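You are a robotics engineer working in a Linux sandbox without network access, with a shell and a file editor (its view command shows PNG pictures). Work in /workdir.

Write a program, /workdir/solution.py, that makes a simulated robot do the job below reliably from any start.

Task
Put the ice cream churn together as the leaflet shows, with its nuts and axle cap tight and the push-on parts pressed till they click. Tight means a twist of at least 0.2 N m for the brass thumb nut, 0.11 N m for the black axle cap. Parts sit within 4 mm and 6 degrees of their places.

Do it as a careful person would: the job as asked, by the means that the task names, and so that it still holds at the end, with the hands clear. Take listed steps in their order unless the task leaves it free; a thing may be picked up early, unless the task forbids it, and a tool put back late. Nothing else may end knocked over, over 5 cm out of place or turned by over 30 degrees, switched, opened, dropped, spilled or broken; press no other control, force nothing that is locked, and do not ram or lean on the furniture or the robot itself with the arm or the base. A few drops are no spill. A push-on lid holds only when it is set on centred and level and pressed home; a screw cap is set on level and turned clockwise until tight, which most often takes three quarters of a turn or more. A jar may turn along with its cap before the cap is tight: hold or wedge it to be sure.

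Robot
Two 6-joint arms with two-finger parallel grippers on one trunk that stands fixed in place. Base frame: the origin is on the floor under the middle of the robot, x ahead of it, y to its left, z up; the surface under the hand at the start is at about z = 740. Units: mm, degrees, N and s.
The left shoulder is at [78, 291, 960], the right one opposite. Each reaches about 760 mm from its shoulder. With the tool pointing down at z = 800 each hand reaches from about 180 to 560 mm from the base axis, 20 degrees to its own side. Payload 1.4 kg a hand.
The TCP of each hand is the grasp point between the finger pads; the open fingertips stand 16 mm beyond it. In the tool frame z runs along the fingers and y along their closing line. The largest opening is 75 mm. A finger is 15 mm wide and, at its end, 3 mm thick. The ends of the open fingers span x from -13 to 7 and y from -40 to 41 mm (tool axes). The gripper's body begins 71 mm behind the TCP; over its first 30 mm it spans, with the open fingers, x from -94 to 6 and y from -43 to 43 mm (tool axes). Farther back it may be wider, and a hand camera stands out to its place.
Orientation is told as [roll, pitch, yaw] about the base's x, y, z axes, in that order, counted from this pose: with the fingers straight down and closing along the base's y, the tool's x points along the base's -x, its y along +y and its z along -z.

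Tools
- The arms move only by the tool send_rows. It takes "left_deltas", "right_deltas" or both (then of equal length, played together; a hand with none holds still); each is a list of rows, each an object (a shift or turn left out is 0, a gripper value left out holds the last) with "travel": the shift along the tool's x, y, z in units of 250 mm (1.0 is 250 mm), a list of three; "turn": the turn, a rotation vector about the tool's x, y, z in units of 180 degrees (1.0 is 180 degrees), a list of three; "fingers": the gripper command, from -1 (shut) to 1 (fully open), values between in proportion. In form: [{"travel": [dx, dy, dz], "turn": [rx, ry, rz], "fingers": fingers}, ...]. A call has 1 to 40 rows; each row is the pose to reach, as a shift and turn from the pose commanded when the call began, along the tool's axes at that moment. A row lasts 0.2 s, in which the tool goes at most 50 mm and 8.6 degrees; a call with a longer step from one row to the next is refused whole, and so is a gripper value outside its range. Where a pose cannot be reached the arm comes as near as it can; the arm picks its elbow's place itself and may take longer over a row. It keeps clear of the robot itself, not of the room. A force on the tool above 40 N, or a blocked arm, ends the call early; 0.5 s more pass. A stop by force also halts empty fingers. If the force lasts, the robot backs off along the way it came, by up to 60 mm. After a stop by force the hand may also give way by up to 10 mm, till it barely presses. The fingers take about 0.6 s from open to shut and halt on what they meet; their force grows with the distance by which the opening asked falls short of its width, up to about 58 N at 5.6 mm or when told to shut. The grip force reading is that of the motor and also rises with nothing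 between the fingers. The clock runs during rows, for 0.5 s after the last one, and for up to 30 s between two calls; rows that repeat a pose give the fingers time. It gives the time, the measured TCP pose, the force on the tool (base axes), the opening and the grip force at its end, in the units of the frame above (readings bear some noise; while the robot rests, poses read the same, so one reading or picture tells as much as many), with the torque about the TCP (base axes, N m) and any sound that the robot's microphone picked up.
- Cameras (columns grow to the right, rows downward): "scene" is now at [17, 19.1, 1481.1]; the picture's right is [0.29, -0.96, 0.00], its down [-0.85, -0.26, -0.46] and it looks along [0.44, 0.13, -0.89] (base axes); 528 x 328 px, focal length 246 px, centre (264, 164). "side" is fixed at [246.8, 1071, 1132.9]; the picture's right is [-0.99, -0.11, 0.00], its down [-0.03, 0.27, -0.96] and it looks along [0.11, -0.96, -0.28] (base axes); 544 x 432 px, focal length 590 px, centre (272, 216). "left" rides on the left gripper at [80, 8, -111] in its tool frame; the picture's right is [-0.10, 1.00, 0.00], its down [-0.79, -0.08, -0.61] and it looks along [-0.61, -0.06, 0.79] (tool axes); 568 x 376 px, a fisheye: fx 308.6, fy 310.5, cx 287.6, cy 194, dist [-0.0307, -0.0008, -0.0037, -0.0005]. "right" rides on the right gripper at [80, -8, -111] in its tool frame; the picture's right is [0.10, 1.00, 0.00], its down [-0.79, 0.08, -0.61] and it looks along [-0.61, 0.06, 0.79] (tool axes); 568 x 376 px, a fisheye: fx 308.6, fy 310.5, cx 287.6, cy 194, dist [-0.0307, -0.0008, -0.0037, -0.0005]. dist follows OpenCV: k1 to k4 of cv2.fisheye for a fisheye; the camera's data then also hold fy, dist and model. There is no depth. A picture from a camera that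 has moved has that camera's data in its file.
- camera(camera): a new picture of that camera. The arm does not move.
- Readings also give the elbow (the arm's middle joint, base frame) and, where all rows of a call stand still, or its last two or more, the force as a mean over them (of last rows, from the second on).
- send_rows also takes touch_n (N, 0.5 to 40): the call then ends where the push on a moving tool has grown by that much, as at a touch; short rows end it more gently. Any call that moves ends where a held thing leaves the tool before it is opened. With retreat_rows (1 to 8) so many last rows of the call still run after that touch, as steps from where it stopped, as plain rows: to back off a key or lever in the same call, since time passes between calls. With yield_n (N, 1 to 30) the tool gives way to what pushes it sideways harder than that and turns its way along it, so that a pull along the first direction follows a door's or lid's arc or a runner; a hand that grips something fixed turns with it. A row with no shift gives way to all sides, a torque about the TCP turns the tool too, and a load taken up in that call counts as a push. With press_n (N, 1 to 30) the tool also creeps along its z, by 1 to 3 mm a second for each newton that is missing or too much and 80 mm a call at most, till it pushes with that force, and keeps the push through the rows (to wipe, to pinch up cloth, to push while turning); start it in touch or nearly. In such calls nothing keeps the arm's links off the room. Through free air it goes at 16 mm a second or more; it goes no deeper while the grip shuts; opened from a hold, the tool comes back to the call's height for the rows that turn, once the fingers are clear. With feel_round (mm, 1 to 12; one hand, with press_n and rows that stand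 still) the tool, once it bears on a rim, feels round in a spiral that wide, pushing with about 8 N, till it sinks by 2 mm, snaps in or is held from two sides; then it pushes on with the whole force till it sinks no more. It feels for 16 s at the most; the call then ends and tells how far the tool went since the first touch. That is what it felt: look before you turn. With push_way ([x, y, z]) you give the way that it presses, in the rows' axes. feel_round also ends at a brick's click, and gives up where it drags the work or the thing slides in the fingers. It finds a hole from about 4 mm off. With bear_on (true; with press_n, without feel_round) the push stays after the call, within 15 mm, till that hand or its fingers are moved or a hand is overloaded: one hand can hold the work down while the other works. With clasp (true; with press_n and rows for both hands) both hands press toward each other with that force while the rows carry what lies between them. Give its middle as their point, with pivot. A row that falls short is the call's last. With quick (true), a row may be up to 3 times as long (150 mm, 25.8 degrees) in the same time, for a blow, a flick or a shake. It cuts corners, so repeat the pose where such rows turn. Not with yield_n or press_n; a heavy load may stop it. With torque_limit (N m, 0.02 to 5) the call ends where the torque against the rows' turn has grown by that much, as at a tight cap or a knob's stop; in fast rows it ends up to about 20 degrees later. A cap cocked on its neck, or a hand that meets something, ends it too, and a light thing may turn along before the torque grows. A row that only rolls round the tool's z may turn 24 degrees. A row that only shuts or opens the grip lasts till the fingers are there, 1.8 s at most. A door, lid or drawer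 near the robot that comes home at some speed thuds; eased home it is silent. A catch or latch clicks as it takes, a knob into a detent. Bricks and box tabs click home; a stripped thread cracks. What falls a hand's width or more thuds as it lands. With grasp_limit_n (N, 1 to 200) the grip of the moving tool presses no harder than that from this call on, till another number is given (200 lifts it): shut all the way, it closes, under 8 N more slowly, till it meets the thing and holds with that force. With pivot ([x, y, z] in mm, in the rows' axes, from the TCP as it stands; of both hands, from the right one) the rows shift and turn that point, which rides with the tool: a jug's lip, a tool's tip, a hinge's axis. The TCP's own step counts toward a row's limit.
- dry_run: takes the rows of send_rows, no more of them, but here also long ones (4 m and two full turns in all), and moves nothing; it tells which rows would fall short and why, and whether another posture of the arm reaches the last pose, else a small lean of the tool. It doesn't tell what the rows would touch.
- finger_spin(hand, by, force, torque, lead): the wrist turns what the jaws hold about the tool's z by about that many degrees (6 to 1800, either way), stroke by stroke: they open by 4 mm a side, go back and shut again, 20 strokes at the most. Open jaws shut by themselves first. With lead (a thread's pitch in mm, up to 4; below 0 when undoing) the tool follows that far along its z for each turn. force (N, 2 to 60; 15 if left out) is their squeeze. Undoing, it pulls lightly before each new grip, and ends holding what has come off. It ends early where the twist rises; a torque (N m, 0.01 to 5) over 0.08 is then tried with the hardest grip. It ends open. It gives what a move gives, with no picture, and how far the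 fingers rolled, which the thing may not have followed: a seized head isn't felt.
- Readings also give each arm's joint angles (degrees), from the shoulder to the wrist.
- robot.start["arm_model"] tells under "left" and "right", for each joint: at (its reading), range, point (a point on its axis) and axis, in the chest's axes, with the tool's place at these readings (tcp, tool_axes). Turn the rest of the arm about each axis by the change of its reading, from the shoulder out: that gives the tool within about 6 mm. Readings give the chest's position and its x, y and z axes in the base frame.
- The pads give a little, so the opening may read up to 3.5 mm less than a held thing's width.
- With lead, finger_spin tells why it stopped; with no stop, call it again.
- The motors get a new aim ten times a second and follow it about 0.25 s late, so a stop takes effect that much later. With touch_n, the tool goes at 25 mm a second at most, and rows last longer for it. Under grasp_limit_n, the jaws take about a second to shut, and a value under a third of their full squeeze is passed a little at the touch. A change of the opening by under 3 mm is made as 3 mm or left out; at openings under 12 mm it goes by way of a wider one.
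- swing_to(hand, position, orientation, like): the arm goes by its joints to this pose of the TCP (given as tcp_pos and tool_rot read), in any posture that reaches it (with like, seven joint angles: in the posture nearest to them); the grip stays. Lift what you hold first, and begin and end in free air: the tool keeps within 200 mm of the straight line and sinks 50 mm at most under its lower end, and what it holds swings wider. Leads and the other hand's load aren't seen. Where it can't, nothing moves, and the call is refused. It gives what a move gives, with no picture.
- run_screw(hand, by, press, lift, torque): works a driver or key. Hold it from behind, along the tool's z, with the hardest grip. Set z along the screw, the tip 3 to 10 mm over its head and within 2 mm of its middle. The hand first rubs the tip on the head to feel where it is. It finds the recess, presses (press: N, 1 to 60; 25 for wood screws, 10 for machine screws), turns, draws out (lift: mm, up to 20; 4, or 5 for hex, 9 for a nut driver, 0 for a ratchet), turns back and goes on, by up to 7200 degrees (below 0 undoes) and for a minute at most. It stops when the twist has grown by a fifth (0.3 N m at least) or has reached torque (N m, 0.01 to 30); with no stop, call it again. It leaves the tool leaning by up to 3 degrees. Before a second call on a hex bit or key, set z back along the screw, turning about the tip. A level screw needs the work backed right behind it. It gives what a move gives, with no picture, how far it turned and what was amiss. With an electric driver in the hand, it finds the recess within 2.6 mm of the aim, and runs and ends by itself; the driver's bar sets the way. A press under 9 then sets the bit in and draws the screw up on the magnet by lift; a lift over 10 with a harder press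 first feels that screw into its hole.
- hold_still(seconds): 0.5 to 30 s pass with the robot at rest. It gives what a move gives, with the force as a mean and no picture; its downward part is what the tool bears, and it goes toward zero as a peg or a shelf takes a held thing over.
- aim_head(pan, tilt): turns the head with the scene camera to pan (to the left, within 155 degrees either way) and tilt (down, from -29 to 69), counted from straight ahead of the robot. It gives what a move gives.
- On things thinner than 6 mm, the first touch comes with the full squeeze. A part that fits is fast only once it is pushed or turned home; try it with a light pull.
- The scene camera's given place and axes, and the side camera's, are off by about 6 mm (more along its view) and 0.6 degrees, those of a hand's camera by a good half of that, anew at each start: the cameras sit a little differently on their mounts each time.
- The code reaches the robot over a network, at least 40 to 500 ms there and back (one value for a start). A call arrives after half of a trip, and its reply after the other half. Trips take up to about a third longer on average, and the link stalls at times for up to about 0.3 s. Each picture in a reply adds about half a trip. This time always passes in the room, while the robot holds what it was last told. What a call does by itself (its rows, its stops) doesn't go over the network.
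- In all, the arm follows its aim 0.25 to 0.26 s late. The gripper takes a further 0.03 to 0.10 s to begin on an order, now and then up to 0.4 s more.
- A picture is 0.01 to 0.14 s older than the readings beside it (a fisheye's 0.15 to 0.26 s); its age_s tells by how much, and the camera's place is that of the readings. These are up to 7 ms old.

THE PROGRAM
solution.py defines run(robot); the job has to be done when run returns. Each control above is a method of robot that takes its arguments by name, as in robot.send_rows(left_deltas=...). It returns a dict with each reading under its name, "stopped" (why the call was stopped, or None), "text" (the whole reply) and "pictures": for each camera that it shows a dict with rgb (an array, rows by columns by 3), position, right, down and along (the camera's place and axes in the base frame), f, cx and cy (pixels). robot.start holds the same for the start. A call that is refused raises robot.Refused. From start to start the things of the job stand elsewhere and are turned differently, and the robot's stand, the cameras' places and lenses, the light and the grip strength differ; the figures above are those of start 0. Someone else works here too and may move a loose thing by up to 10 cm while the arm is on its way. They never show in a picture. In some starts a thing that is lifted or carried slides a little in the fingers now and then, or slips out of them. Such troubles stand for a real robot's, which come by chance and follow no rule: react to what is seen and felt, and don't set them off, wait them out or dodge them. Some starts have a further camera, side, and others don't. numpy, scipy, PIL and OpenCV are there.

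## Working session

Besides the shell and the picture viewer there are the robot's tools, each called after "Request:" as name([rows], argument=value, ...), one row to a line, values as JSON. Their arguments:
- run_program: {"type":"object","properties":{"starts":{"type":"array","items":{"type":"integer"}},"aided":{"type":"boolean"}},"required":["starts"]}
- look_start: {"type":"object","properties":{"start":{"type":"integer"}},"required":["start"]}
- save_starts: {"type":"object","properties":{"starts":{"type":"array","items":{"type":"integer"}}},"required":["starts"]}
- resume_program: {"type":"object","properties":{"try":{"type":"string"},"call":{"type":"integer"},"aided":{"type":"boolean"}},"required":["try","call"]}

Start 0 reads:
time: 0.0
left_tcp_pos: [296.6, 154.2, 999.2]
left_tool_rot: [0.2, -0.3, -0.2]
left_contact_force: [0.2, 0.7, 0.7]
left_moment: [0.04, 0.02, -0.03]
left_gripper_width: 74.9
left_finger_force: 0.1
left_joint angles: [27.6, 9.7, 0.0, 89.6, 80.5, 90.3, 27.5]
left_elbow: [117.0, 270.0, 1220.0]
right_tcp_pos: [267.2, -60.1, 999.5]
right_tool_rot: [-0.1, -0.3, 0.2]
right_contact_force: [0.0, 0.2, -0.7]
right_moment: [0.01, -0.01, -0.06]
right_gripper_width: 74.9
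right_finger_force: 0.1
right_joint angles: [43.9, 16.7, 0.0, 80.9, 82.2, 90.3, 43.7]
right_elbow: [129.0, -234.0, 1213.0]
chest position: [0.0, 0.1, 959.9]
chest axes: [[1.0, 0.0, 0.0], [0.0, 1.0, 0.0], [0.0, 0.0, 1.0]]
head pan, tilt: [16.8, 62.9]
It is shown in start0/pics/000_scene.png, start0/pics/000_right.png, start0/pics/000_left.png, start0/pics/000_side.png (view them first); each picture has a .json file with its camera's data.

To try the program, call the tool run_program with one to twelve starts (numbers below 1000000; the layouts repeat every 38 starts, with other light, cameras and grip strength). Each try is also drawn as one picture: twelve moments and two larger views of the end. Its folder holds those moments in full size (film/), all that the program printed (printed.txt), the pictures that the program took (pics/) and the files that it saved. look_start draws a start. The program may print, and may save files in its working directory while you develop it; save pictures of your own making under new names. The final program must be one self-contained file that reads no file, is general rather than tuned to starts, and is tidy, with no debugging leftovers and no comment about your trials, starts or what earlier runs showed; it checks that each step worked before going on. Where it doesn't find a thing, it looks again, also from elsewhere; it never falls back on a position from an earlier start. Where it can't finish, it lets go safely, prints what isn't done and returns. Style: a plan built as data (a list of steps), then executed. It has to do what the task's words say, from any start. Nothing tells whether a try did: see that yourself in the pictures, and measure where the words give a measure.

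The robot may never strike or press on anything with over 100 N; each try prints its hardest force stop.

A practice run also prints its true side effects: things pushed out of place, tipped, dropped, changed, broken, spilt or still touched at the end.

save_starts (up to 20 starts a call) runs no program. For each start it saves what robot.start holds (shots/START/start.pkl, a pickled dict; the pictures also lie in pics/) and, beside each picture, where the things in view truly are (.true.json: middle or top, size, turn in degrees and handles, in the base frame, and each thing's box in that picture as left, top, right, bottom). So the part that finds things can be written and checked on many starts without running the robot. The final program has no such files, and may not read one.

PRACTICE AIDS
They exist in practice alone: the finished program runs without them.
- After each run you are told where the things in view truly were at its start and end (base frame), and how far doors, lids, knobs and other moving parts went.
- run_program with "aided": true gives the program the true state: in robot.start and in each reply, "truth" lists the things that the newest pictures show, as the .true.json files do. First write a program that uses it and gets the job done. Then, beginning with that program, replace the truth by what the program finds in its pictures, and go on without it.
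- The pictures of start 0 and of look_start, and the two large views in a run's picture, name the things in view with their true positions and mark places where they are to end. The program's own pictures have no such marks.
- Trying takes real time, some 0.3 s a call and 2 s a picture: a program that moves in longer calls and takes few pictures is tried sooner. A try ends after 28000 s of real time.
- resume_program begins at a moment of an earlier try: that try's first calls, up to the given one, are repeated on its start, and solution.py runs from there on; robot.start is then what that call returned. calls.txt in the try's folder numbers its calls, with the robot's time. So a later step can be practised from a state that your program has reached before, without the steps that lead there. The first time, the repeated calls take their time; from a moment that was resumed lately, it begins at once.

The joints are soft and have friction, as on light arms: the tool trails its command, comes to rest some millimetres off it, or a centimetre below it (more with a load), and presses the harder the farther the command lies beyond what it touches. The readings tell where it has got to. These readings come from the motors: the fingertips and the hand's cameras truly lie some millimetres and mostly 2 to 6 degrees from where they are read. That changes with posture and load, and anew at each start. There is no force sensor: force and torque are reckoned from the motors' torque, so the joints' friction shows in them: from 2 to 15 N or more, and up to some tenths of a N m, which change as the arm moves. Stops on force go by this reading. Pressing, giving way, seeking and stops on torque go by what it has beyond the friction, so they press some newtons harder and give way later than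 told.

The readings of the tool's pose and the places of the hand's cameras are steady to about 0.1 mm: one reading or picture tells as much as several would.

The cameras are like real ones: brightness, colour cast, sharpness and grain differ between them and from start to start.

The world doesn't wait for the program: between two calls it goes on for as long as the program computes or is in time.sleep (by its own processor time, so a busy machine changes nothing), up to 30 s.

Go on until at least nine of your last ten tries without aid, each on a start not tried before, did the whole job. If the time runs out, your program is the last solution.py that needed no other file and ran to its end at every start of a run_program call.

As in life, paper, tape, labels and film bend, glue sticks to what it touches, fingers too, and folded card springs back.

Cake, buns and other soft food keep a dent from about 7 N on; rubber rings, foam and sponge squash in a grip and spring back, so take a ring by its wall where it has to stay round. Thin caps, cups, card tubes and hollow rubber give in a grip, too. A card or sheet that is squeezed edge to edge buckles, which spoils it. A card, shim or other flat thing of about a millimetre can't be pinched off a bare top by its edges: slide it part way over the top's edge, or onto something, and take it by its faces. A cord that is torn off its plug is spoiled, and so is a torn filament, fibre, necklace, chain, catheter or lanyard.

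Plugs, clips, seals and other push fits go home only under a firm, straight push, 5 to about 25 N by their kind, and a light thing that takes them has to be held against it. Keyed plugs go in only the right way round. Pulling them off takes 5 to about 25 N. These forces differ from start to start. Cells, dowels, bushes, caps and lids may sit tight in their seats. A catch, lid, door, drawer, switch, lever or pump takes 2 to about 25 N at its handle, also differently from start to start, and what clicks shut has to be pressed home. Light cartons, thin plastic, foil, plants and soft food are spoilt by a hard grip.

```bash
cd /workdir && ls -laR . | head -60 && cat start0/pics/*.json && nproc && free -g && python3 -c "import numpy, scipy, cv2, PIL; print(numpy.__version__, scipy.__version__, cv2.__version__, PIL.__version__)"
```

```text
.:
total 16
drwxr-xr-x  4 agent agent 4096 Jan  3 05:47 .
drwxr-xr-x 22 root  root  4096 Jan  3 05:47 ..
drwxr-xr-x  2 agent agent 4096 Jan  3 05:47 pics
drwxr-xr-x  3 agent agent 4096 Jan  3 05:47 start0

./pics:
total 8
drwxr-xr-x 2 agent agent 4096 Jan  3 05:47 .
drwxr-xr-x 4 agent agent 4096 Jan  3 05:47 ..

./start0:
total 12
drwxr-xr-x 3 agent agent 4096 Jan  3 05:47 .
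drwxr-xr-x 4 agent agent 4096 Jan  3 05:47 ..
drwxr-xr-x 2 agent agent 4096 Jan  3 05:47 pics

./start0/pics:
total 1292
drwxr-xr-x 2 agent agent   4096 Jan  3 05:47 .
drwxr-xr-x 3 agent agent   4096 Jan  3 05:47 ..
-rw-r--r-- 1 agent agent    275 Jan  1  1970 000_left.json
-rw-r--r-- 1 agent agent 344232 Jan  1  1970 000_left.png
-rw-r--r-- 1 agent agent    272 Jan  1  1970 000_right.json
-rw-r--r-- 1 agent agent 291093 Jan  1  1970 000_right.png
-rw-r--r-- 1 agent agent    194 Jan  1  1970 000_scene.json
-rw-r--r-- 1 agent agent 268058 Jan  1  1970 000_scene.png
-rw-r--r-- 1 agent agent    198 Jan  1  1970 000_side.json
-rw-r--r-- 1 agent agent 381052 Jan  1  1970 000_side.png
{"position": [216.5, 161.2, 1110.4], "right": [0.1007, 0.9949, 0.0038], "down": [0.7827, -0.0816, 0.617], "along": [0.6142, -0.0591, -0.7869], "f": 308.6, "cx": 287.6, "cy": 194.0, "fy": 310.5, "dist": [-0.0307, -0.0008, -0.0037, -0.0005], "model": "fisheye", "age_s": 0.238}{"position": [186.9, -67.4, 1110.5], "right": [-0.101, 0.9949, -0.0019], "down": [0.7821, 0.0805, 0.618], "along": [0.615, 0.061, -0.7862], "f": 308.6, "cx": 287.6, "cy": 194.0, "fy": 310.5, "dist": [-0.0307, -0.0008, -0.0037, -0.0005], "model": "fisheye", "age_s": 0.215}{"position": [17.0, 19.1, 1481.1], "right": [0.2897, -0.9571, 0.0], "down": [-0.8522, -0.2579, -0.4553], "along": [0.4358, 0.1319, -0.8903], "f": 246.4, "cx": 264.0, "cy": 164.0, "age_s": 0.046}{"position": [246.8, 1071.0, 1132.9], "right": [-0.9936, -0.1132, 0.0], "down": [-0.0312, 0.2738, -0.9613], "along": [0.1088, -0.9551, -0.2756], "f": 589.8, "cx": 272.0, "cy": 216.0, "age_s": 0.021}2
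               total        used        free      shared  buff/cache   available
Mem:               3           0           3           0           0           3
Swap:              0           0           0
2.3.5 1.16.1 4.12.0 12.3.0
```

View /workdir/start0/pics/000_scene.png

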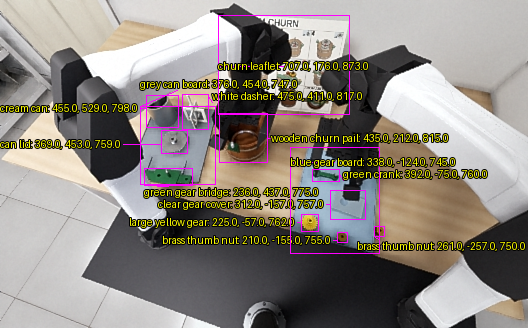

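View /workdir/start0/pics/000_right.png

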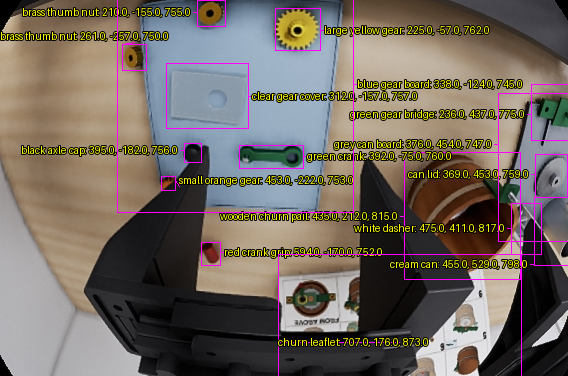

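View /workdir/start0/pics/000_left.png

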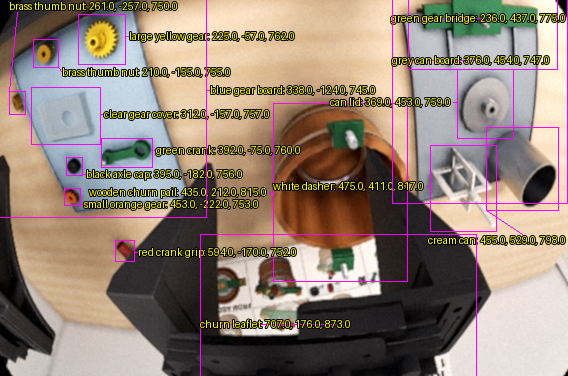

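View /workdir/start0/pics/000_side.png

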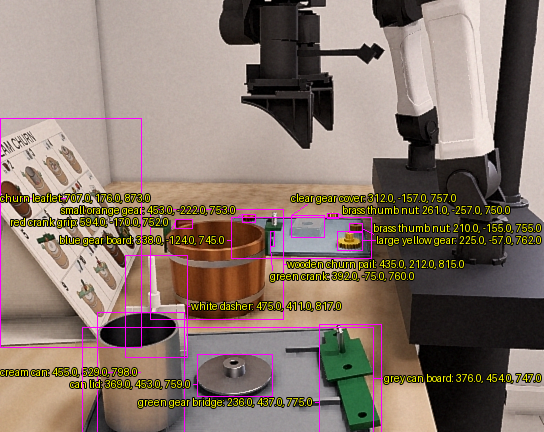

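Request:
save_starts(starts=[0,1,2,3,4,5,6,7,8,9,10,11,12,13,14,15,16,17,18,19])

```text
shots/0: start.pkl, pics/000_scene.true.json, pics/000_right.true.json, pics/000_left.true.json, pics/000_side.true.json
shots/1: start.pkl, pics/000_scene.true.json, pics/000_right.true.json, pics/000_left.true.json, pics/000_side.true.json
shots/2: start.pkl, pics/000_scene.true.json, pics/000_right.true.json, pics/000_left.true.json, pics/000_side.true.json
shots/3: start.pkl, pics/000_scene.true.json, pics/000_right.true.json, pics/000_left.true.json, pics/000_side.true.json
shots/4: start.pkl, pics/000_scene.true.json, pics/000_right.true.json, pics/000_left.true.json, pics/000_side.true.json
shots/5: start.pkl, pics/000_scene.true.json, pics/000_right.true.json, pics/000_left.true.json, pics/000_side.true.json
shots/6: start.pkl, pics/000_scene.true.json, pics/000_right.true.json, pics/000_left.true.json, pics/000_side.true.json
shots/7: start.pkl, pics/000_scene.true.json, pics/000_right.true.json, pics/000_left.true.json, pics/000_side.true.json
shots/8: start.pkl, pics/000_scene.true.json, pics/000_right.true.json, pics/000_left.true.json, pics/000_side.true.json
shots/9: start.pkl, pics/000_scene.true.json, pics/000_right.true.json, pics/000_left.true.json, pics/000_side.true.json
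shots/10: start.pkl, pics/000_scene.true.json, pics/000_right.true.json, pics/000_left.true.json, pics/000_side.true.json
shots/11: start.pkl, pics/000_scene.true.json, pics/000_right.true.json, pics/000_left.true.json, pics/000_side.true.json
shots/12: start.pkl, pics/000_scene.true.json, pics/000_right.true.json, pics/000_left.true.json, pics/000_side.true.json
shots/13: start.pkl, pics/000_scene.true.json, pics/000_right.true.json, pics/000_left.true.json, pics/000_side.true.json
shots/14: start.pkl, pics/000_scene.true.json, pics/000_right.true.json, pics/000_left.true.json, pics/000_side.true.json
shots/15: start.pkl, pics/000_scene.true.json, pics/000_right.true.json, pics/000_left.true.json, pics/000_side.true.json
shots/16: start.pkl, pics/000_scene.true.json, pics/000_right.true.json, pics/000_left.true.json, pics/000_side.true.json
shots/17: start.pkl, pics/000_scene.true.json, pics/000_right.true.json, pics/000_left.true.json, pics/000_side.true.json
shots/18: start.pkl, pics/000_scene.true.json, pics/000_right.true.json, pics/000_left.true.json, pics/000_side.true.json
shots/19: start.pkl, pics/000_scene.true.json, pics/000_right.true.json, pics/000_left.true.json, pics/000_side.true.json
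```

Request:
save_starts(starts=[20,21,22,23,24,25,26,27,28,29,30,31,32,33,34,35,36,37])

```text
shots/20: start.pkl, pics/000_scene.true.json, pics/000_right.true.json, pics/000_left.true.json, pics/000_side.true.json
shots/21: start.pkl, pics/000_scene.true.json, pics/000_right.true.json, pics/000_left.true.json, pics/000_side.true.json
shots/22: start.pkl, pics/000_scene.true.json, pics/000_right.true.json, pics/000_left.true.json, pics/000_side.true.json
shots/23: start.pkl, pics/000_scene.true.json, pics/000_right.true.json, pics/000_left.true.json, pics/000_side.true.json
shots/24: start.pkl, pics/000_scene.true.json, pics/000_right.true.json, pics/000_left.true.json, pics/000_side.true.json
shots/25: start.pkl, pics/000_scene.true.json, pics/000_right.true.json, pics/000_left.true.json, pics/000_side.true.json
shots/26: start.pkl, pics/000_scene.true.json, pics/000_right.true.json, pics/000_left.true.json, pics/000_side.true.json
shots/27: start.pkl, pics/000_scene.true.json, pics/000_right.true.json, pics/000_left.true.json, pics/000_side.true.json
shots/28: start.pkl, pics/000_scene.true.json, pics/000_right.true.json, pics/000_left.true.json, pics/000_side.true.json
shots/29: start.pkl, pics/000_scene.true.json, pics/000_right.true.json, pics/000_left.true.json, pics/000_side.true.json
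shots/30: start.pkl, pics/000_scene.true.json, pics/000_right.true.json, pics/000_left.true.json, pics/000_side.true.json
shots/31: start.pkl, pics/000_scene.true.json, pics/000_right.true.json, pics/000_left.true.json, pics/000_side.true.json
shots/32: start.pkl, pics/000_scene.true.json, pics/000_right.true.json, pics/000_left.true.json, pics/000_side.true.json
shots/33: start.pkl, pics/000_scene.true.json, pics/000_right.true.json, pics/000_left.true.json, pics/000_side.true.json
shots/34: start.pkl, pics/000_scene.true.json, pics/000_right.true.json, pics/000_left.true.json, pics/000_side.true.json
shots/35: start.pkl, pics/000_scene.true.json, pics/000_right.true.json, pics/000_left.true.json, pics/000_side.true.json
shots/36: start.pkl, pics/000_scene.true.json, pics/000_right.true.json, pics/000_left.true.json, pics/000_side.true.json
shots/37: start.pkl, pics/000_scene.true.json, pics/000_right.true.json, pics/000_left.true.json, pics/000_side.true.json
```

```bash
cd /workdir && ls -R shots/0 && cat shots/0/pics/000_scene.true.json && python3 -c "
import pickle
d=pickle.load(open('shots/0/start.pkl','rb'))
for k,v in d.items():
    if k!='pictures': print(k,':',v)
for k,v in d['pictures'].items():
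    print(k,{a:(b if a!='rgb' else b.shape) for a,b in v.items()})
"
```

```text
shots/0:
pics
start.pkl

shots/0/pics:
000_left.json
000_left.png
000_left.true.json
000_right.json
000_right.png
000_right.true.json
000_scene.json
000_scene.png
000_scene.true.json
000_side.json
000_side.png
000_side.true.json
{"time_s": 0.0, "things": [{"name": "wooden churn pail", "centre": [435.0, 212.0, 815.0], "size": [204.0, 156.0, 150.0], "yaw": 180.0, "tilt": 0, "foot_top_z": [740.0, 890.0], "box": [219, 113, 267, 162]}, {"name": "cream can", "centre": [455.0, 529.0, 798.0], "size": [84.0, 84.0, 100.0], "yaw": -80.0, "tilt": 0, "foot_top_z": [748.0, 848.0], "box": [146, 95, 178, 127]}, {"name": "white dasher", "centre": [475.0, 411.0, 817.0], "size": [74.0, 74.0, 139.0], "yaw": -80.0, "tilt": 0, "foot_top_z": [748.0, 887.0], "box": [182, 94, 208, 129]}, {"name": "can lid", "centre": [369.0, 453.0, 759.0], "size": [90.0, 90.0, 22.0], "yaw": -80.0, "tilt": 0, "foot_top_z": [748.0, 770.0], "box": [161, 130, 187, 153]}, {"name": "green gear bridge", "centre": [236.0, 437.0, 775.0], "size": [206.0, 54.0, 50.0], "yaw": -81.0, "tilt": 9, "foot_top_z": [746.0, 804.0], "box": [144, 168, 192, 185]}, {"name": "large yellow gear", "centre": [225.0, -57.0, 762.0], "size": [44.0, 44.0, 28.0], "yaw": -121.0, "tilt": 0, "foot_top_z": [748.0, 776.0], "box": [301, 214, 318, 231]}, {"name": "brass thumb nut", "centre": [210.0, -155.0, 755.0], "size": [27.0, 27.0, 15.0], "yaw": -62.0, "tilt": 0, "foot_top_z": [748.0, 763.0], "box": [337, 232, 347, 242]}, {"name": "brass thumb nut", "centre": [261.0, -257.0, 750.0], "size": [27.0, 27.0, 15.0], "yaw": -64.0, "tilt": 25, "foot_top_z": [736.0, 764.0], "box": [374, 226, 384, 236]}, {"name": "small orange gear", "centre": [453.0, -222.0, 753.0], "size": [24.0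, 24.0, 10.0], "yaw": 143.0, "tilt": 0, "foot_top_z": [748.0, 758.0]}, {"name": "clear gear cover", "centre": [312.0, -157.0, 757.0], "size": [90.0, 60.0, 19.0], "yaw": 85.0, "tilt": 0, "foot_top_z": [748.0, 767.0], "box": [330, 190, 365, 219]}, {"name": "green crank", "centre": [392.0, -75.0, 760.0], "size": [28.0, 85.0, 25.0], "yaw": 2.0, "tilt": 0, "foot_top_z": [748.0, 773.0], "box": [312, 169, 339, 181]}, {"name": "black axle cap", "centre": [395.0, -182.0, 756.0], "size": [24.0, 24.0, 16.0], "yaw": -88.0, "tilt": 0, "foot_top_z": [748.0, 764.0]}, {"name": "red crank grip", "centre": [594.0, -170.0, 752.0], "size": [24.0, 24.0, 38.0], "yaw": -159.0, "tilt": 88, "foot_top_z": [739.0, 764.0]}, {"name": "blue gear board", "centre": [338.0, -124.0, 745.0], "size": [240.0, 300.0, 11.0], "yaw": -88.0, "tilt": 0, "foot_top_z": [740.0, 751.0], "box": [290, 147, 379, 253]}, {"name": "grey can board", "centre": [376.0, 454.0, 747.0], "size": [240.0, 300.0, 15.0], "yaw": -80.0, "tilt": 0, "foot_top_z": [740.0, 755.0], "box": [140, 106, 215, 184]}, {"name": "churn leaflet", "centre": [707.0, 176.0, 873.0], "size": [420.0, 193.0, 265.0], "yaw": -79.0, "tilt": 0, "foot_top_z": [740.0, 1005.0], "box": [218, 15, 349, 114]}]}stopped : None
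text : time: 0.0
left_tcp_pos: [296.6, 154.2, 999.2]
left_tool_rot: [0.2, -0.3, -0.2]
left_contact_force: [0.2, 0.7, 0.7]
left_moment: [0.04, 0.02, -0.03]
left_gripper_width: 74.9
left_finger_force: 0.1
left_joint angles: [27.6, 9.7, 0.0, 89.6, 80.5, 90.3, 27.5]
left_elbow: [117.0, 270.0, 1220.0]
right_tcp_pos: [267.2, -60.1, 999.5]
right_tool_rot: [-0.1, -0.3, 0.2]
right_contact_force: [0.0, 0.2, -0.7]
right_moment: [0.01, -0.01, -0.06]
right_gripper_width: 74.9
right_finger_force: 0.1
right_joint angles: [43.9, 16.7, 0.0, 80.9, 82.2, 90.3, 43.7]
right_elbow: [129.0, -234.0, 1213.0]
chest position: [0.0, 0.1, 959.9]
chest axes: [[1.0, 0.0, 0.0], [0.0, 1.0, 0.0], [0.0, 0.0, 1.0]]
head pan, tilt: [16.8, 62.9]
time : 0.0
left_tcp_pos : [296.6, 154.2, 999.2]
left_tool_rot : [0.2, -0.3, -0.2]
left_contact_force : [0.2, 0.7, 0.7]
left_moment : [0.04, 0.02, -0.03]
left_gripper_width : 74.9
left_finger_force : 0.1
left_joint angles : [27.6, 9.7, 0.0, 89.6, 80.5, 90.3, 27.5]
left_elbow : [117.0, 270.0, 1220.0]
right_tcp_pos : [267.2, -60.1, 999.5]
right_tool_rot : [-0.1, -0.3, 0.2]
right_contact_force : [0.0, 0.2, -0.7]
right_moment : [0.01, -0.01, -0.06]
right_gripper_width : 74.9
right_finger_force : 0.1
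right_joint angles : [43.9, 16.7, 0.0, 80.9, 82.2, 90.3, 43.7]
right_elbow : [129.0, -234.0, 1213.0]
chest position : [0.0, 0.1, 959.9]
chest axes : [[1.0, 0.0, 0.0], [0.0, 1.0, 0.0], [0.0, 0.0, 1.0]]
head pan, tilt : [16.8, 62.9]
arm_model : {'left': {'at': [27.64, 9.67, 0.0, 89.63, 80.54, 90.28, 27.47], 'range': [[-148.0, 173.0], [-88.0, 118.0], [0.0, 0.0], [2.0, 175.0], [-88.0, 88.0], [2.0, 178.0], [-118.0, 118.0]], 'point': [[60.0, 300.0, -40.9], [77.7, 290.7, 0.0], [77.7, 290.7, 0.0], [117.0, 270.1, 260.2], [339.8, 153.5, 279.9], [375.0, 135.0, 206.0], [340.1, 153.5, 170.6]], 'axis': [[0.0, 0.0, -1.0], [0.4639, 0.8859, 0.0], [0.0, 0.0, 0.0], [0.4639, 0.8859, 0.0], [0.4639, 0.8859, 0.0], [0.8859, -0.4639, 0.0029], [-0.0048, -0.0029, 1.0]], 'slides': [False, False, False, False, False, False, False], 'tcp': [296.8, 154.0, 39.4], 'tool_axes': [[-1.0, 0.0031, -0.0048], [0.003, 1.0, 0.0029], [0.0048, 0.0029, -1.0]]}, 'right': {'at': [43.86, 16.71, 0.0, 80.87, 82.25, 90.29, 43.66], 'range': [[-148.0, 173.0], [-88.0, 118.0], [0.0, 0.0], [2.0, 175.0], [-88.0, 88.0], [2.0, 178.0], [-118.0, 118.0]], 'point': [[60.0, -300.0, -40.9], [74.4, -286.1, 0.0], [74.4, -286.1, 0.0], [129.1, -233.5, 252.9], [309.9, -59.8, 280.1], [338.6, -32.3, 206.2], [310.3, -59.7, 170.8]], 'axis': [[0.0, 0.0, 1.0], [-0.6929, 0.7211, 0.0], [0.0, 0.0, 0.0], [-0.6929, 0.7211, 0.0], [-0.6929, 0.7211, 0.0], [-0.7211, -0.6929, -0.0032], [0.0058, -0.0015, -1.0]], 'slides': [False, False, False, False, False, False, False], 'tcp': [267.1, -60.0, 39.5], 'tool_axes': [[-1.0, -0.0035, -0.0058], [-0.0035, 1.0, -0.0015], [0.0058, -0.0015, -1.0]]}}
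scene {'position': array([  17. ,   19.1, 1481.1]), 'right': array([ 0.2897, -0.9571,  0.    ]), 'down': array([-0.8522, -0.2579, -0.4553]), 'along': array([ 0.4358,  0.1319, -0.8903]), 'f': 246.4, 'cx': 264.0, 'cy': 164.0, 'age_s': 0.046, 'rgb': (328, 528, 3)}
right {'position': array([ 186.9,  -67.4, 1110.5]), 'right': array([-0.101 ,  0.9949, -0.0019]), 'down': array([0.7821, 0.0805, 0.618 ]), 'along': array([ 0.615 ,  0.061 , -0.7862]), 'f': 308.6, 'cx': 287.6, 'cy': 194.0, 'fy': 310.5, 'dist': array([-0.0307, -0.0008, -0.0037, -0.0005]), 'model': 'fisheye', 'age_s': 0.215, 'rgb': (376, 568, 3)}
left {'position': array([ 216.5,  161.2, 1110.4]), 'right': array([0.1007, 0.9949, 0.0038]), 'down': array([ 0.7827, -0.0816,  0.617 ]), 'along': array([ 0.6142, -0.0591, -0.7869]), 'f': 308.6, 'cx': 287.6, 'cy': 194.0, 'fy': 310.5, 'dist': array([-0.0307, -0.0008, -0.0037, -0.0005]), 'model': 'fisheye', 'age_s': 0.238, 'rgb': (376, 568, 3)}
side {'position': array([ 246.8, 1071. , 1132.9]), 'right': array([-0.9936, -0.1132,  0.    ]), 'down': array([-0.0312,  0.2738, -0.9613]), 'along': array([ 0.1088, -0.9551, -0.2756]), 'f': 589.8, 'cx': 272.0, 'cy': 216.0, 'age_s': 0.021, 'rgb': (432, 544, 3)}
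```

```bash
cd /workdir && cat > tools_truth.py <<'E'
import json,glob,pickle
def truth(s):
    T={}
    for f in sorted(glob.glob(f'shots/{s}/pics/*.true.json')):
        for t in json.load(open(f))['things']:
            T[(t['name'],tuple(t['centre']))]=t
    return sorted(T.values(),key=lambda t:t['name'])
if __name__=='__main__':
    import collections
    by=collections.defaultdict(list)
    for s in range(38):
        for t in truth(s): by[t['name']].append((s,t))
    for n,l in by.items():
        print('==',n,len(l), set(tuple(t['size']) for s,t in l), set(k for s,t in l for k in t))
        print('; '.join(f"{s}:{int(t['centre'][0])},{int(t['centre'][1])},{int(t['centre'][2])} y{int(t['yaw'])} t{t['tilt']}" for s,t in l))
E
python3 tools_truth.py
```

```text
== black axle cap 38 {(24.0, 24.0, 16.0)} {'box', 'size', 'name', 'yaw', 'foot_top_z', 'centre', 'tilt'}
0:395,-182,756 y-88 t0; 1:309,-306,756 y-41 t0; 2:349,-229,756 y-85 t0; 3:504,-351,756 y-109 t0; 4:447,-92,756 y-124 t0; 5:431,-298,756 y80 t0; 6:398,-303,756 y-86 t0; 7:441,-220,756 y-95 t0; 8:550,-249,756 y-81 t0; 9:516,-295,756 y-12 t0; 10:449,-262,756 y-45 t0; 11:332,-265,756 y-163 t0; 12:573,-372,756 y-13 t0; 13:494,-193,756 y50 t0; 14:473,-117,756 y-92 t0; 15:574,-249,756 y56 t0; 16:543,-280,756 y-142 t0; 17:510,-302,756 y92 t0; 18:363,-306,756 y46 t0; 19:470,-336,756 y92 t0; 20:498,-267,756 y173 t0; 21:489,-215,756 y-89 t0; 22:508,-313,756 y164 t0; 23:398,-317,756 y-179 t0; 24:479,-276,756 y-34 t0; 25:506,-226,756 y-137 t0; 26:450,-249,756 y169 t0; 27:454,-407,756 y177 t0; 28:416,-78,756 y-120 t0; 29:444,-398,756 y-7 t0; 30:294,-24,756 y-89 t0; 31:538,-361,756 y-27 t0; 32:309,-93,756 y137 t0; 33:500,-235,756 y-90 t0; 34:521,-334,756 y-83 t0; 35:560,-383,756 y-70 t0; 36:529,-301,756 y32 t0; 37:383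,-228,756 y-65 t0
== blue gear board 38 {(240.0, 300.0, 11.0)} {'box', 'size', 'name', 'yaw', 'foot_top_z', 'centre', 'tilt'}
0:338,-124,745 y-88 t0; 1:406,-296,745 y-86 t0; 2:445,-175,745 y-90 t0; 3:445,-275,745 y-90 t0; 4:545,-126,745 y-77 t0; 5:377,-209,745 y-92 t0; 6:339,-247,745 y-86 t0; 7:391,-156,745 y-95 t0; 8:486,-198,745 y-81 t0; 9:476,-236,745 y-88 t0; 10:395,-225,745 y-90 t0; 11:424,-226,745 y-89 t0; 12:445,-275,745 y-90 t0; 13:446,-118,745 y-93 t0; 14:426,-98,745 y-83 t0; 15:487,-140,745 y-98 t0; 16:494,-282,745 y-84 t0; 17:476,-218,745 y-91 t0; 18:473,-230,745 y-96 t0; 19:426,-298,745 y-94 t0; 20:446,-223,745 y-76 t0; 21:433,-156,745 y-89 t0; 22:452,-292,745 y-84 t0; 23:498,-237,745 y-95 t0; 24:412,-188,745 y-86 t0; 25:457,-127,745 y-85 t0; 26:383,-162,745 y-86 t0; 27:490,-309,745 y-98 t0; 28:370,-77,745 y-84 t0; 29:379,-293,745 y-92 t0; 30:393,-71,745 y-80 t0; 31:499,-273,745 y-93 t0; 32:433,-124,745 y-77 t0; 33:445,-175,745 y-90 t0; 34:474,-292,745 y-83 t0; 35:442,-284,745 y-90 t0; 36:477,-196,745 y-94 t0; 37:495,-125,745 y-90 t0
== brass thumb nut 76 {(27.0, 27.0, 15.0)} {'box', 'size', 'name', 'yaw', 'foot_top_z', 'centre', 'tilt'}
0:210,-155,755 y-62 t0; 0:261,-257,750 y-64 t25; 1:440,-425,750 y-77 t26; 1:263,-233,755 y5 t0; 2:313,-104,755 y140 t0; 2:419,-44,750 y21 t24; 3:285,-306,750 y-108 t25; 3:456,-176,755 y-76 t0; 4:455,-188,755 y172 t0; 4:458,-38,755 y131 t0; 5:243,-150,755 y-151 t0; 5:293,-168,755 y169 t0; 6:448,-339,755 y156 t0; 6:211,-263,755 y-141 t0; 7:236,0,747 y-5 t0; 7:303,-40,755 y-140 t0; 8:376,-146,755 y-81 t0; 8:386,-210,755 y-81 t0; 9:353,-135,755 y-10 t0; 9:348,-307,755 y-61 t0; 10:250,-94,750 y99 t23; 10:295,-220,755 y-90 t0; 11:471,-329,755 y-20 t0; 11:291,-213,755 y90 t0; 12:285,-254,750 y159 t24; 12:401,-350,755 y-139 t0; 13:285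,-100,750 y-45 t23; 13:346,-108,755 y-93 t0; 14:341,-4,755 y29 t0; 14:327,-130,755 y-116 t0; 15:361,-134,755 y155 t0; 15:367,-185,755 y74 t0; 16:379,-256,755 y149 t0; 16:514,-387,755 y-167 t0; 17:385,-154,755 y180 t0; 17:368,-254,755 y154 t0; 18:337,-236,755 y-98 t0; 18:424,-164,755 y-27 t0; 19:304,-235,755 y133 t0; 19:315,-313,755 y180 t0; 20:332,-179,755 y-76 t0; 20:314,-242,755 y-1 t0; 21:305,-106,755 y-110 t0; 21:444,-263,755 y145 t0; 22:345,-232,755 y-84 t0; 22:310,-175,750 y117 t25; 23:382,-153,755 y-110 t0; 23:418,-99,750 y124 t24; 24:269,-127,755 y4 t0; 24:277,-168,755 y12 t0; 25:502,-173,755 y-175 t0; 25:338,-143,755 y-107 t0; 26:278,-99,755 y-86 t0; 26:257,-146,755 y170 t0; 27:330,-249,747 y158 t0; 27:584,-454,750 y99 t25; 28:237,43,747 y-98 t0; 28:244,-77,755 y-176 t0; 29:255,-281,755 y-50 t0; 29:513,-399,755 y68 t0; 30:241,-146,750 y94 t23; 30:363,57,750 y78 t24; 31:336,-294,750 y169 t26; 31:489,-198,755 y-44 t0; 32:493,-219,755 y-9 t0; 32:291,-48,755 y-123 t0; 33:364,-73,755 y-142 t0; 33:344,-305,750 y-134 t25; 34:343,-200,755 y147 t0; 34:531,-382,755 y97 t0; 35:346,-179,755 y134 t0; 35:326,-334,755 y-18 t0; 36:411,-82,755 y-179 t0; 36:359,-194,755 y-118 t0; 37:388,-29,755 y-84 t0; 37:334,-56,750 y-83 t24
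== can lid 38 {(90.0, 90.0, 22.0)} {'box', 'size', 'name', 'yaw', 'foot_top_z', 'centre', 'tilt'}
0:369,453,759 y-80 t0; 1:399,387,759 y-102 t0; 2:442,477,759 y3 t0; 3:406,285,759 y93 t0; 4:569,359,759 y-9 t0; 5:379,438,759 y-81 t0; 6:369,408,759 y-95 t0; 7:423,527,759 y-108 t0; 8:472,422,759 y-81 t0; 9:493,415,759 y-99 t0; 10:329,394,759 y31 t0; 11:459,396,759 y-80 t0; 12:419,328,759 y-88 t0; 13:460,508,759 y-84 t0; 14:455,537,759 y-111 t0; 15:487,410,759 y-178 t0; 16:500,356,759 y-100 t0; 17:520,381,759 y-91 t0; 18:532,292,759 y138 t0; 19:471,353,759 y1 t0; 20:486,450,759 y-87 t0; 21:414,439,759 y-84 t0; 22:412,267,759 y-90 t0; 23:460,393,759 y-93 t0; 24:445,446,759 y-93 t0; 25:456,484,759 y-106 t0; 26:427,430,759 y-84 t0; 27:466,281,759 y-92 t0; 28:386,534,759 y-88 t0; 29:411,308,759 y-74 t0; 30:375,536,759 y-93 t0; 31:476,359,759 y-84 t0; 32:473,464,759 y-82 t0; 33:438,455,759 y-83 t0; 34:527,316,759 y-104 t0; 35:468,429,759 y120 t0; 36:485,464,759 y-94 t0; 37:531,457,759 y-87 t0
== churn leaflet 2 {(420.0, 193.0, 265.0)} {'box', 'size', 'name', 'yaw', 'foot_top_z', 'centre', 'tilt'}
0:707,176,873 y-79 t0; 6:703,77,873 y-89 t0
== clear gear cover 38 {(90.0, 60.0, 19.0)} {'box', 'size', 'name', 'yaw', 'foot_top_z', 'centre', 'tilt'}
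0:312,-157,757 y85 t0; 1:382,-313,757 y105 t0; 2:423,-206,757 y-90 t0; 3:423,-306,757 y-90 t0; 4:530,-161,757 y-77 t0; 5:354,-239,757 y-92 t0; 6:319,-280,757 y-86 t0; 7:366,-185,757 y-95 t0; 8:469,-233,757 y-81 t0; 9:454,-268,757 y-88 t0; 10:373,-256,757 y-90 t0; 11:402,-257,757 y-89 t0; 12:498,-360,757 y-179 t0; 13:422,-148,757 y-93 t0; 14:408,-131,757 y-83 t0; 15:460,-168,757 y-98 t0; 16:475,-315,757 y-84 t0; 17:454,-249,757 y-91 t0; 18:447,-259,757 y-96 t0; 19:402,-328,757 y-94 t0; 20:432,-259,757 y-76 t0; 21:412,-188,757 y-89 t0; 22:433,-325,757 y-84 t0; 23:473,-266,757 y-95 t0; 24:393,-220,757 y-86 t0; 25:438,-160,757 y-85 t0; 26:368,-191,757 y90 t0; 27:463,-336,757 y-98 t0; 28:352,-110,757 y-84 t0; 29:356,-323,757 y-92 t0; 30:319,-149,757 y110 t0; 31:475,-302,757 y-93 t0; 32:418,-159,757 y-77 t0; 33:428,-233,757 y173 t0; 34:456,-326,757 y-83 t0; 35:420,-315,757 y-90 t0; 36:452,-225,757 y-94 t0; 37:475,-174,757 y90 t0
== cream can 38 {(84.0, 84.0, 100.0)} {'box', 'size', 'name', 'yaw', 'foot_top_z', 'centre', 'tilt'}
0:455,529,798 y-80 t0; 1:601,352,794 y167 t7; 2:545,486,798 y-85 t0; 3:522,391,798 y-90 t0; 4:624,487,798 y-92 t0; 5:466,512,798 y-81 t0; 6:487,473,799 y98 t1; 7:535,554,798 y-108 t0; 8:724,468,790 y-33 t0; 9:600,459,798 y-99 t0; 10:485,445,798 y-90 t0; 11:545,472,798 y-80 t0; 12:515,391,798 y-88 t0; 13:551,578,798 y-84 t0; 14:568,558,798 y-111 t0; 15:727,524,795 y120 t7; 16:607,399,798 y-100 t0; 17:619,439,798 y-91 t0; 18:598,409,798 y-106 t0; 19:595,397,798 y-87 t0; 20:581,516,798 y-87 t0; 21:657,380,790 y19 t0; 22:692,381,790 y-27 t0; 23:561,449,798 y-93 t0; 24:643,410,790 y-104 t0; 25:566,516,798 y-106 t0; 26:519,500,798 y-84 t0; 27:567,337,798 y-92 t0; 28:650,469,790 y-144 t0; 29:488,393,798 y-74 t0; 30:476,590,798 y-93 t0; 31:567,429,798 y-84 t0;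 32:562,537,798 y-82 t0; 33:528,527,798 y-83 t0; 34:637,351,798 y-104 t0; 35:655,343,790 y34 t0; 36:599,490,799 y92 t1; 37:626,523,798 y-87 t0
== green crank 38 {(28.0, 85.0, 25.0)} {'box', 'size', 'name', 'yaw', 'foot_top_z', 'centre', 'tilt'}
0:392,-75,760 y2 t0; 1:457,-245,760 y4 t0; 2:500,-128,760 y0 t0; 3:500,-261,760 y-12 t0; 4:587,-68,760 y13 t0; 5:434,-164,760 y-2 t0; 6:397,-156,760 y-99 t0; 7:450,-114,760 y-5 t0; 8:532,-144,760 y9 t0; 9:529,-188,760 y2 t0; 10:450,-178,760 y0 t0; 11:478,-179,760 y1 t0; 12:500,-229,760 y0 t0; 13:503,-51,760 y30 t0; 14:475,-45,760 y7 t0; 15:547,-102,760 y-8 t0; 16:540,-207,760 y147 t0; 17:532,-173,760 y-1 t0; 18:538,-166,760 y-106 t0; 19:484,-255,760 y-4 t0; 20:488,-165,760 y14 t0; 21:487,-108,760 y1 t0; 22:502,-240,760 y6 t0; 23:557,-196,760 y-5 t0; 24:453,-111,760 y-174 t0; 25:508,-76,760 y5 t0; 26:434,-112,760 y4 t0; 27:551,-271,760 y-8 t0; 28:430,-13,760 y-73 t0; 29:435,-248,760 y-2 t0; 30:439,-15,760 y10 t0; 31:556,-229,760 y-3 t0; 32:475,-66,760 y13 t0; 33:500,-128,760 y0 t0; 34:363,-291,760 y8 t0; 35:497,-237,760 y0 t0; 36:535,-153,760 y-4 t0; 37:550,-79,760 y0 t0
== green gear bridge 38 {(206.0, 54.0, 50.0)} {'box', 'size', 'name', 'yaw', 'foot_top_z', 'centre', 'tilt'}
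0:236,437,775 y-81 t9; 1:313,439,780 y83 t0; 2:361,411,780 y-85 t0; 3:289,232,776 y-81 t0; 4:434,473,777 y174 t10; 5:279,376,779 y-78 t4; 6:220,482,774 y-80 t13; 7:325,597,780 y73 t0; 8:381,408,780 y-81 t0; 9:365,479,777 y-116 t9; 10:264,72,765 y123 t0; 11:347,366,780 y100 t0; 12:327,325,780 y-88 t0; 13:317,535,776 y70 t9; 14:369,570,780 y-111 t0; 15:379,374,775 y82 t4; 16:410,372,780 y-100 t0; 17:394,455,778 y-111 t9; 18:437,414,778 y-104 t14; 19:343,345,772 y-92 t22; 20:356,375,776 y-73 t0; 21:355,323,776 y172 t0; 22:320,266,780 y-90 t0; 23:369,488,778 y92 t4; 24:353,452,780 y-93 t0; 25:354,481,780 y-103 t0; 26:293,403,777 y-95 t9; 27:374,284,780 y-92 t0; 28:447,652,776 y11 t0; 29:258,271,773 y115 t16; 30:283,541,780 y-93 t0; 31:385,349,780 y-84 t0; 32:363,530,779 y95 t4; 33:294,369,774 y114 t12; 34:388,289,778 y-94 t10; 35:337,348,780 y-87 t0; 36:393,471,780 y-94 t0; 37:440,452,780 y-87 t0
== grey can board 35 {(240.0, 300.0, 15.0)} {'box', 'size', 'name', 'yaw', 'foot_top_z', 'centre', 'tilt'}
0:376,454,747 y-80 t0; 1:407,385,747 y-102 t0; 2:461,419,747 y-85 t0; 3:432,331,747 y-90 t0; 4:532,430,747 y-92 t0; 5:387,439,747 y-81 t0; 6:377,408,747 y-95 t0; 7:431,525,747 y-108 t0; 8:480,424,747 y-81 t0; 9:501,414,747 y-99 t0; 10:395,385,747 y-90 t0; 11:467,398,747 y-80 t0; 12:427,328,747 y-88 t0; 13:468,508,747 y-84 t0; 14:462,535,747 y-111 t0; 16:508,355,747 y-100 t0; 18:495,376,747 y-106 t0; 19:508,333,747 y-87 t0; 20:494,451,747 y-87 t0; 21:422,440,747 y-84 t0; 22:420,267,747 y-90 t0; 23:468,393,747 y-93 t0; 24:453,446,747 y-93 t0; 25:464,482,747 y-106 t0; 26:435,431,747 y-84 t0; 27:474,281,747 y-92 t0; 28:394,535,747 y-88 t0; 29:419,310,747 y-74 t0; 30:383,535,747 y-93 t0; 31:484,360,747 y-84 t0; 32:481,465,747 y-82 t0; 33:446,456,747 y-83 t0; 35:436,354,747 y-87 t0;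 36:493,463,747 y-94 t0; 37:539,458,747 y-87 t0
== large yellow gear 38 {(44.0, 44.0, 28.0)} {'box', 'size', 'name', 'yaw', 'foot_top_z', 'centre', 'tilt'}
0:225,-57,762 y-121 t0; 1:316,-224,762 y75 t0; 2:420,-107,762 y-90 t0; 3:379,-186,762 y-33 t0; 4:526,-39,762 y103 t0; 5:277,-248,762 y67 t0; 6:309,-181,762 y-86 t0; 7:372,-86,762 y-95 t0; 8:443,-121,762 y-49 t0; 9:449,-169,762 y-88 t0; 10:386,-132,762 y9 t0; 11:398,-159,762 y-89 t0; 12:366,-202,762 y168 t0; 13:424,-49,762 y-93 t0; 14:415,-37,762 y-77 t0; 15:471,-69,762 y-98 t0; 16:462,-217,762 y-84 t0; 17:452,-150,762 y-91 t0; 18:529,-234,762 y-89 t0; 19:377,-229,762 y-81 t0; 20:386,-163,762 y-65 t0; 21:406,-89,762 y-89 t0; 22:343,-316,762 y-96 t0; 23:479,-167,762 y-95 t0; 24:324,-102,762 y62 t0; 25:435,-42,762 y-113 t0; 26:353,-96,762 y-86 t0; 27:419,-203,762 y-155 t0; 28:338,-12,762 y-84 t0; 29:356,-224,762 y-92 t0; 30:357,-8,762 y-80 t0; 31:396,-198,762 y-25 t0; 32:492,-159,762 y-170 t0; 33:420,-107,762 y-90 t0; 34:424,-231,762 y32 t0; 35:437,-206,762 y-96 t0; 36:457,-126,762 y-94 t0; 37:470,-57,762 y-90 t0
== red crank grip 38 {(24.0, 24.0, 38.0)} {'box', 'size', 'name', 'yaw', 'foot_top_z', 'centre', 'tilt'}
0:594,-170,752 y-159 t88; 1:494,-335,760 y84 t88; 2:511,-231,760 y-108 t88; 3:527,-139,756 y61 t70; 4:647,-10,759 y-45 t88; 5:584,-58,751 y73 t89; 6:538,-99,751 y22 t89; 7:526,-122,761 y174 t85; 8:691,-113,751 y-9 t89; 9:594,-282,760 y126 t88; 10:584,-177,752 y-89 t88; 11:613,-56,751 y12 t89; 12:648,-168,751 y103 t89; 13:543,-216,760 y105 t88; 14:628,-4,752 y23 t88; 15:702,-130,751 y-28 t89; 16:592,-338,760 y28 t88; 17:594,-301,760 y-36 t88; 18:602,-274,761 y-152 t95; 19:551,-121,751 y-43 t89; 20:545,-122,760 y59 t88; 21:652,-103,751 y-80 t89; 22:668,-163,751 y1 t89; 23:608,-285,760 y-137 t88; 24:530,-227,760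 y170 t88; 25:571,-38,760 y110 t88; 26:604,-46,751 y64 t89; 27:610,-298,760 y-172 t88; 28:588,14,751 y148 t89; 29:588,-237,751 y-90 t89; 30:504,102,752 y76 t88; 31:701,-146,751 y-99 t89; 32:644,-36,751 y35 t89; 33:560,-262,760 y52 t88; 34:734,-247,751 y-114 t89; 35:531,-300,760 y-20 t88; 36:691,-174,751 y26 t89; 37:694,-65,752 y75 t88
== small orange gear 38 {(24.0, 24.0, 10.0)} {'box', 'size', 'name', 'yaw', 'foot_top_z', 'centre', 'tilt'}
0:453,-222,753 y143 t0; 1:282,-364,753 y-6 t0; 2:328,-278,753 y-111 t0; 3:324,-244,753 y10 t0; 4:438,-250,753 y85 t0; 5:415,-244,753 y49 t0; 6:243,-319,753 y-86 t0; 7:283,-245,753 y-147 t0; 8:365,-281,753 y134 t0; 9:394,-180,753 y-83 t0; 10:282,-318,753 y19 t0; 11:344,-322,753 y-111 t0; 12:358,-299,753 y165 t0; 13:342,-31,753 y-48 t0; 14:483,-192,753 y-145 t0; 15:545,-188,753 y130 t0; 16:401,-357,753 y-84 t0; 17:378,-300,753 y-150 t0; 18:356,-154,753 y117 t0; 19:307,-383,753 y-33 t0; 20:372,-263,753 y-75 t0; 21:335,-224,753 y-89 t0; 22:503,-373,753 y30 t0; 23:380,-272,753 y-68 t0; 24:328,-276,753 y-123 t0; 25:385,-237,753 y25 t0; 26:275,-210,753 y-128 t0; 27:369,-393,753 y-40 t0; 28:260,-133,753 y-149 t0; 29:276,-354,753 y-92 t0; 30:256,-52,753 y-94 t0; 31:396,-333,753 y-93 t0; 32:344,-246,753 y-137 t0; 33:317,-183,753 y-79 t0; 34:385,-385,753 y-63 t0; 35:352,-383,753 y116 t0; 36:353,-93,753 y108 t0; 37:374,-117,753 y-92 t0
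== white dasher 38 {(74.0, 74.0, 139.0)} {'box', 'size', 'name', 'yaw', 'foot_top_z', 'centre', 'tilt'}
0:475,411,817 y-80 t0; 1:483,308,817 y-102 t0; 2:610,276,809 y-115 t0; 3:683,308,809 y73 t0; 4:778,451,809 y123 t0; 5:558,309,809 y-52 t0; 6:467,353,817 y8 t0; 7:507,427,817 y140 t0; 8:577,276,810 y-96 t0; 9:581,341,817 y-99 t0; 10:584,442,809 y92 t0; 11:530,227,809 y-87 t0; 12:656,286,809 y-105 t0; 13:564,459,817 y-84 t0; 14:533,428,817 y110 t0; 15:606,413,817 y-97 t0; 16:587,281,817 y-100 t0; 17:618,319,817 y-91 t0; 18:673,251,809 y171 t0; 19:601,258,817 y-87 t0; 20:588,396,817 y-87 t0; 21:518,390,817 y-84 t0; 22:510,207,817 y-90 t0; 23:567,342,817 y118 t0; 24:540,381,817 y-93 t0; 25:534,400,817 y-106 t0; 26:552,376,817 y39 t0; 27:756,241,809 y66 t0; 28:486,478,817 y-88 t0; 29:522,278,817 y-74 t0; 30:534,393,809 y94 t0; 31:607,287,817 y-41 t0; 32:579,418,817 y-82 t0; 33:543,408,817 y-83 t0; 34:614,211,818 y-136 t2; 35:530,299,817 y-87 t0; 36:578,396,817 y-94 t0; 37:650,413,818 y-103 t2
== wooden churn pail 38 {(204.0, 156.0, 150.0)} {'box', 'size', 'name', 'yaw', 'foot_top_z', 'centre', 'tilt'}
0:435,212,815 y180 t0; 1:404,84,815 y110 t0; 2:449,106,815 y-16 t0; 3:520,18,815 y21 t0; 4:525,164,815 y-7 t0; 5:401,103,815 y-115 t0; 6:397,111,815 y31 t0; 7:370,183,815 y-79 t0; 8:494,108,815 y178 t0; 9:540,98,815 y-66 t0; 10:484,45,815 y-40 t0; 11:409,37,815 y31 t0; 12:526,41,815 y-49 t0; 13:497,196,815 y142 t0; 14:411,243,815 y21 t0; 15:568,202,815 y123 t0; 16:516,54,815 y175 t0; 17:500,61,815 y-142 t0; 18:583,34,815 y173 t0; 19:460,51,815 y53 t0; 20:452,120,815 y-134 t0; 21:496,134,815 y-137 t0; 22:488,20,815 y19 t0; 23:575,65,815 y38 t0; 24:426,99,815 y124 t0; 25:477,179,815 y-53 t0; 26:403,125,815 y-141 t0; 27:561,-55,815 y-168 t0; 28:459,252,815 y-121 t0; 29:401,6,815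 y128 t0; 30:495,209,815 y-91 t0; 31:540,35,815 y38 t0; 32:437,184,815 y-69 t0; 33:462,107,815 y12 t0; 34:569,-9,815 y-116 t0; 35:515,25,815 y131 t0; 36:586,108,815 y117 t0; 37:484,172,815 y-24 t0
```

```bash
cd /workdir && mkdir -p v && python3 -c "
from PIL import Image
ims=[Image.open(f'shots/{s}/pics/000_scene.png') for s in range(12)]
W,H=ims[0].size
m=Image.new('RGB',(W*3,H*4))
for i,im in enumerate(ims): m.paste(im,((i%3)*W,(i//3)*H))
m.save('v/a.png')
im=Image.open('shots/0/pics/000_side.png'); im.resize((im.width*3,im.height*3),Image.LANCZOS).save('v/b.png')
"; ls shots/*/pics/000_side.png | wc -l
```

```text
38
```

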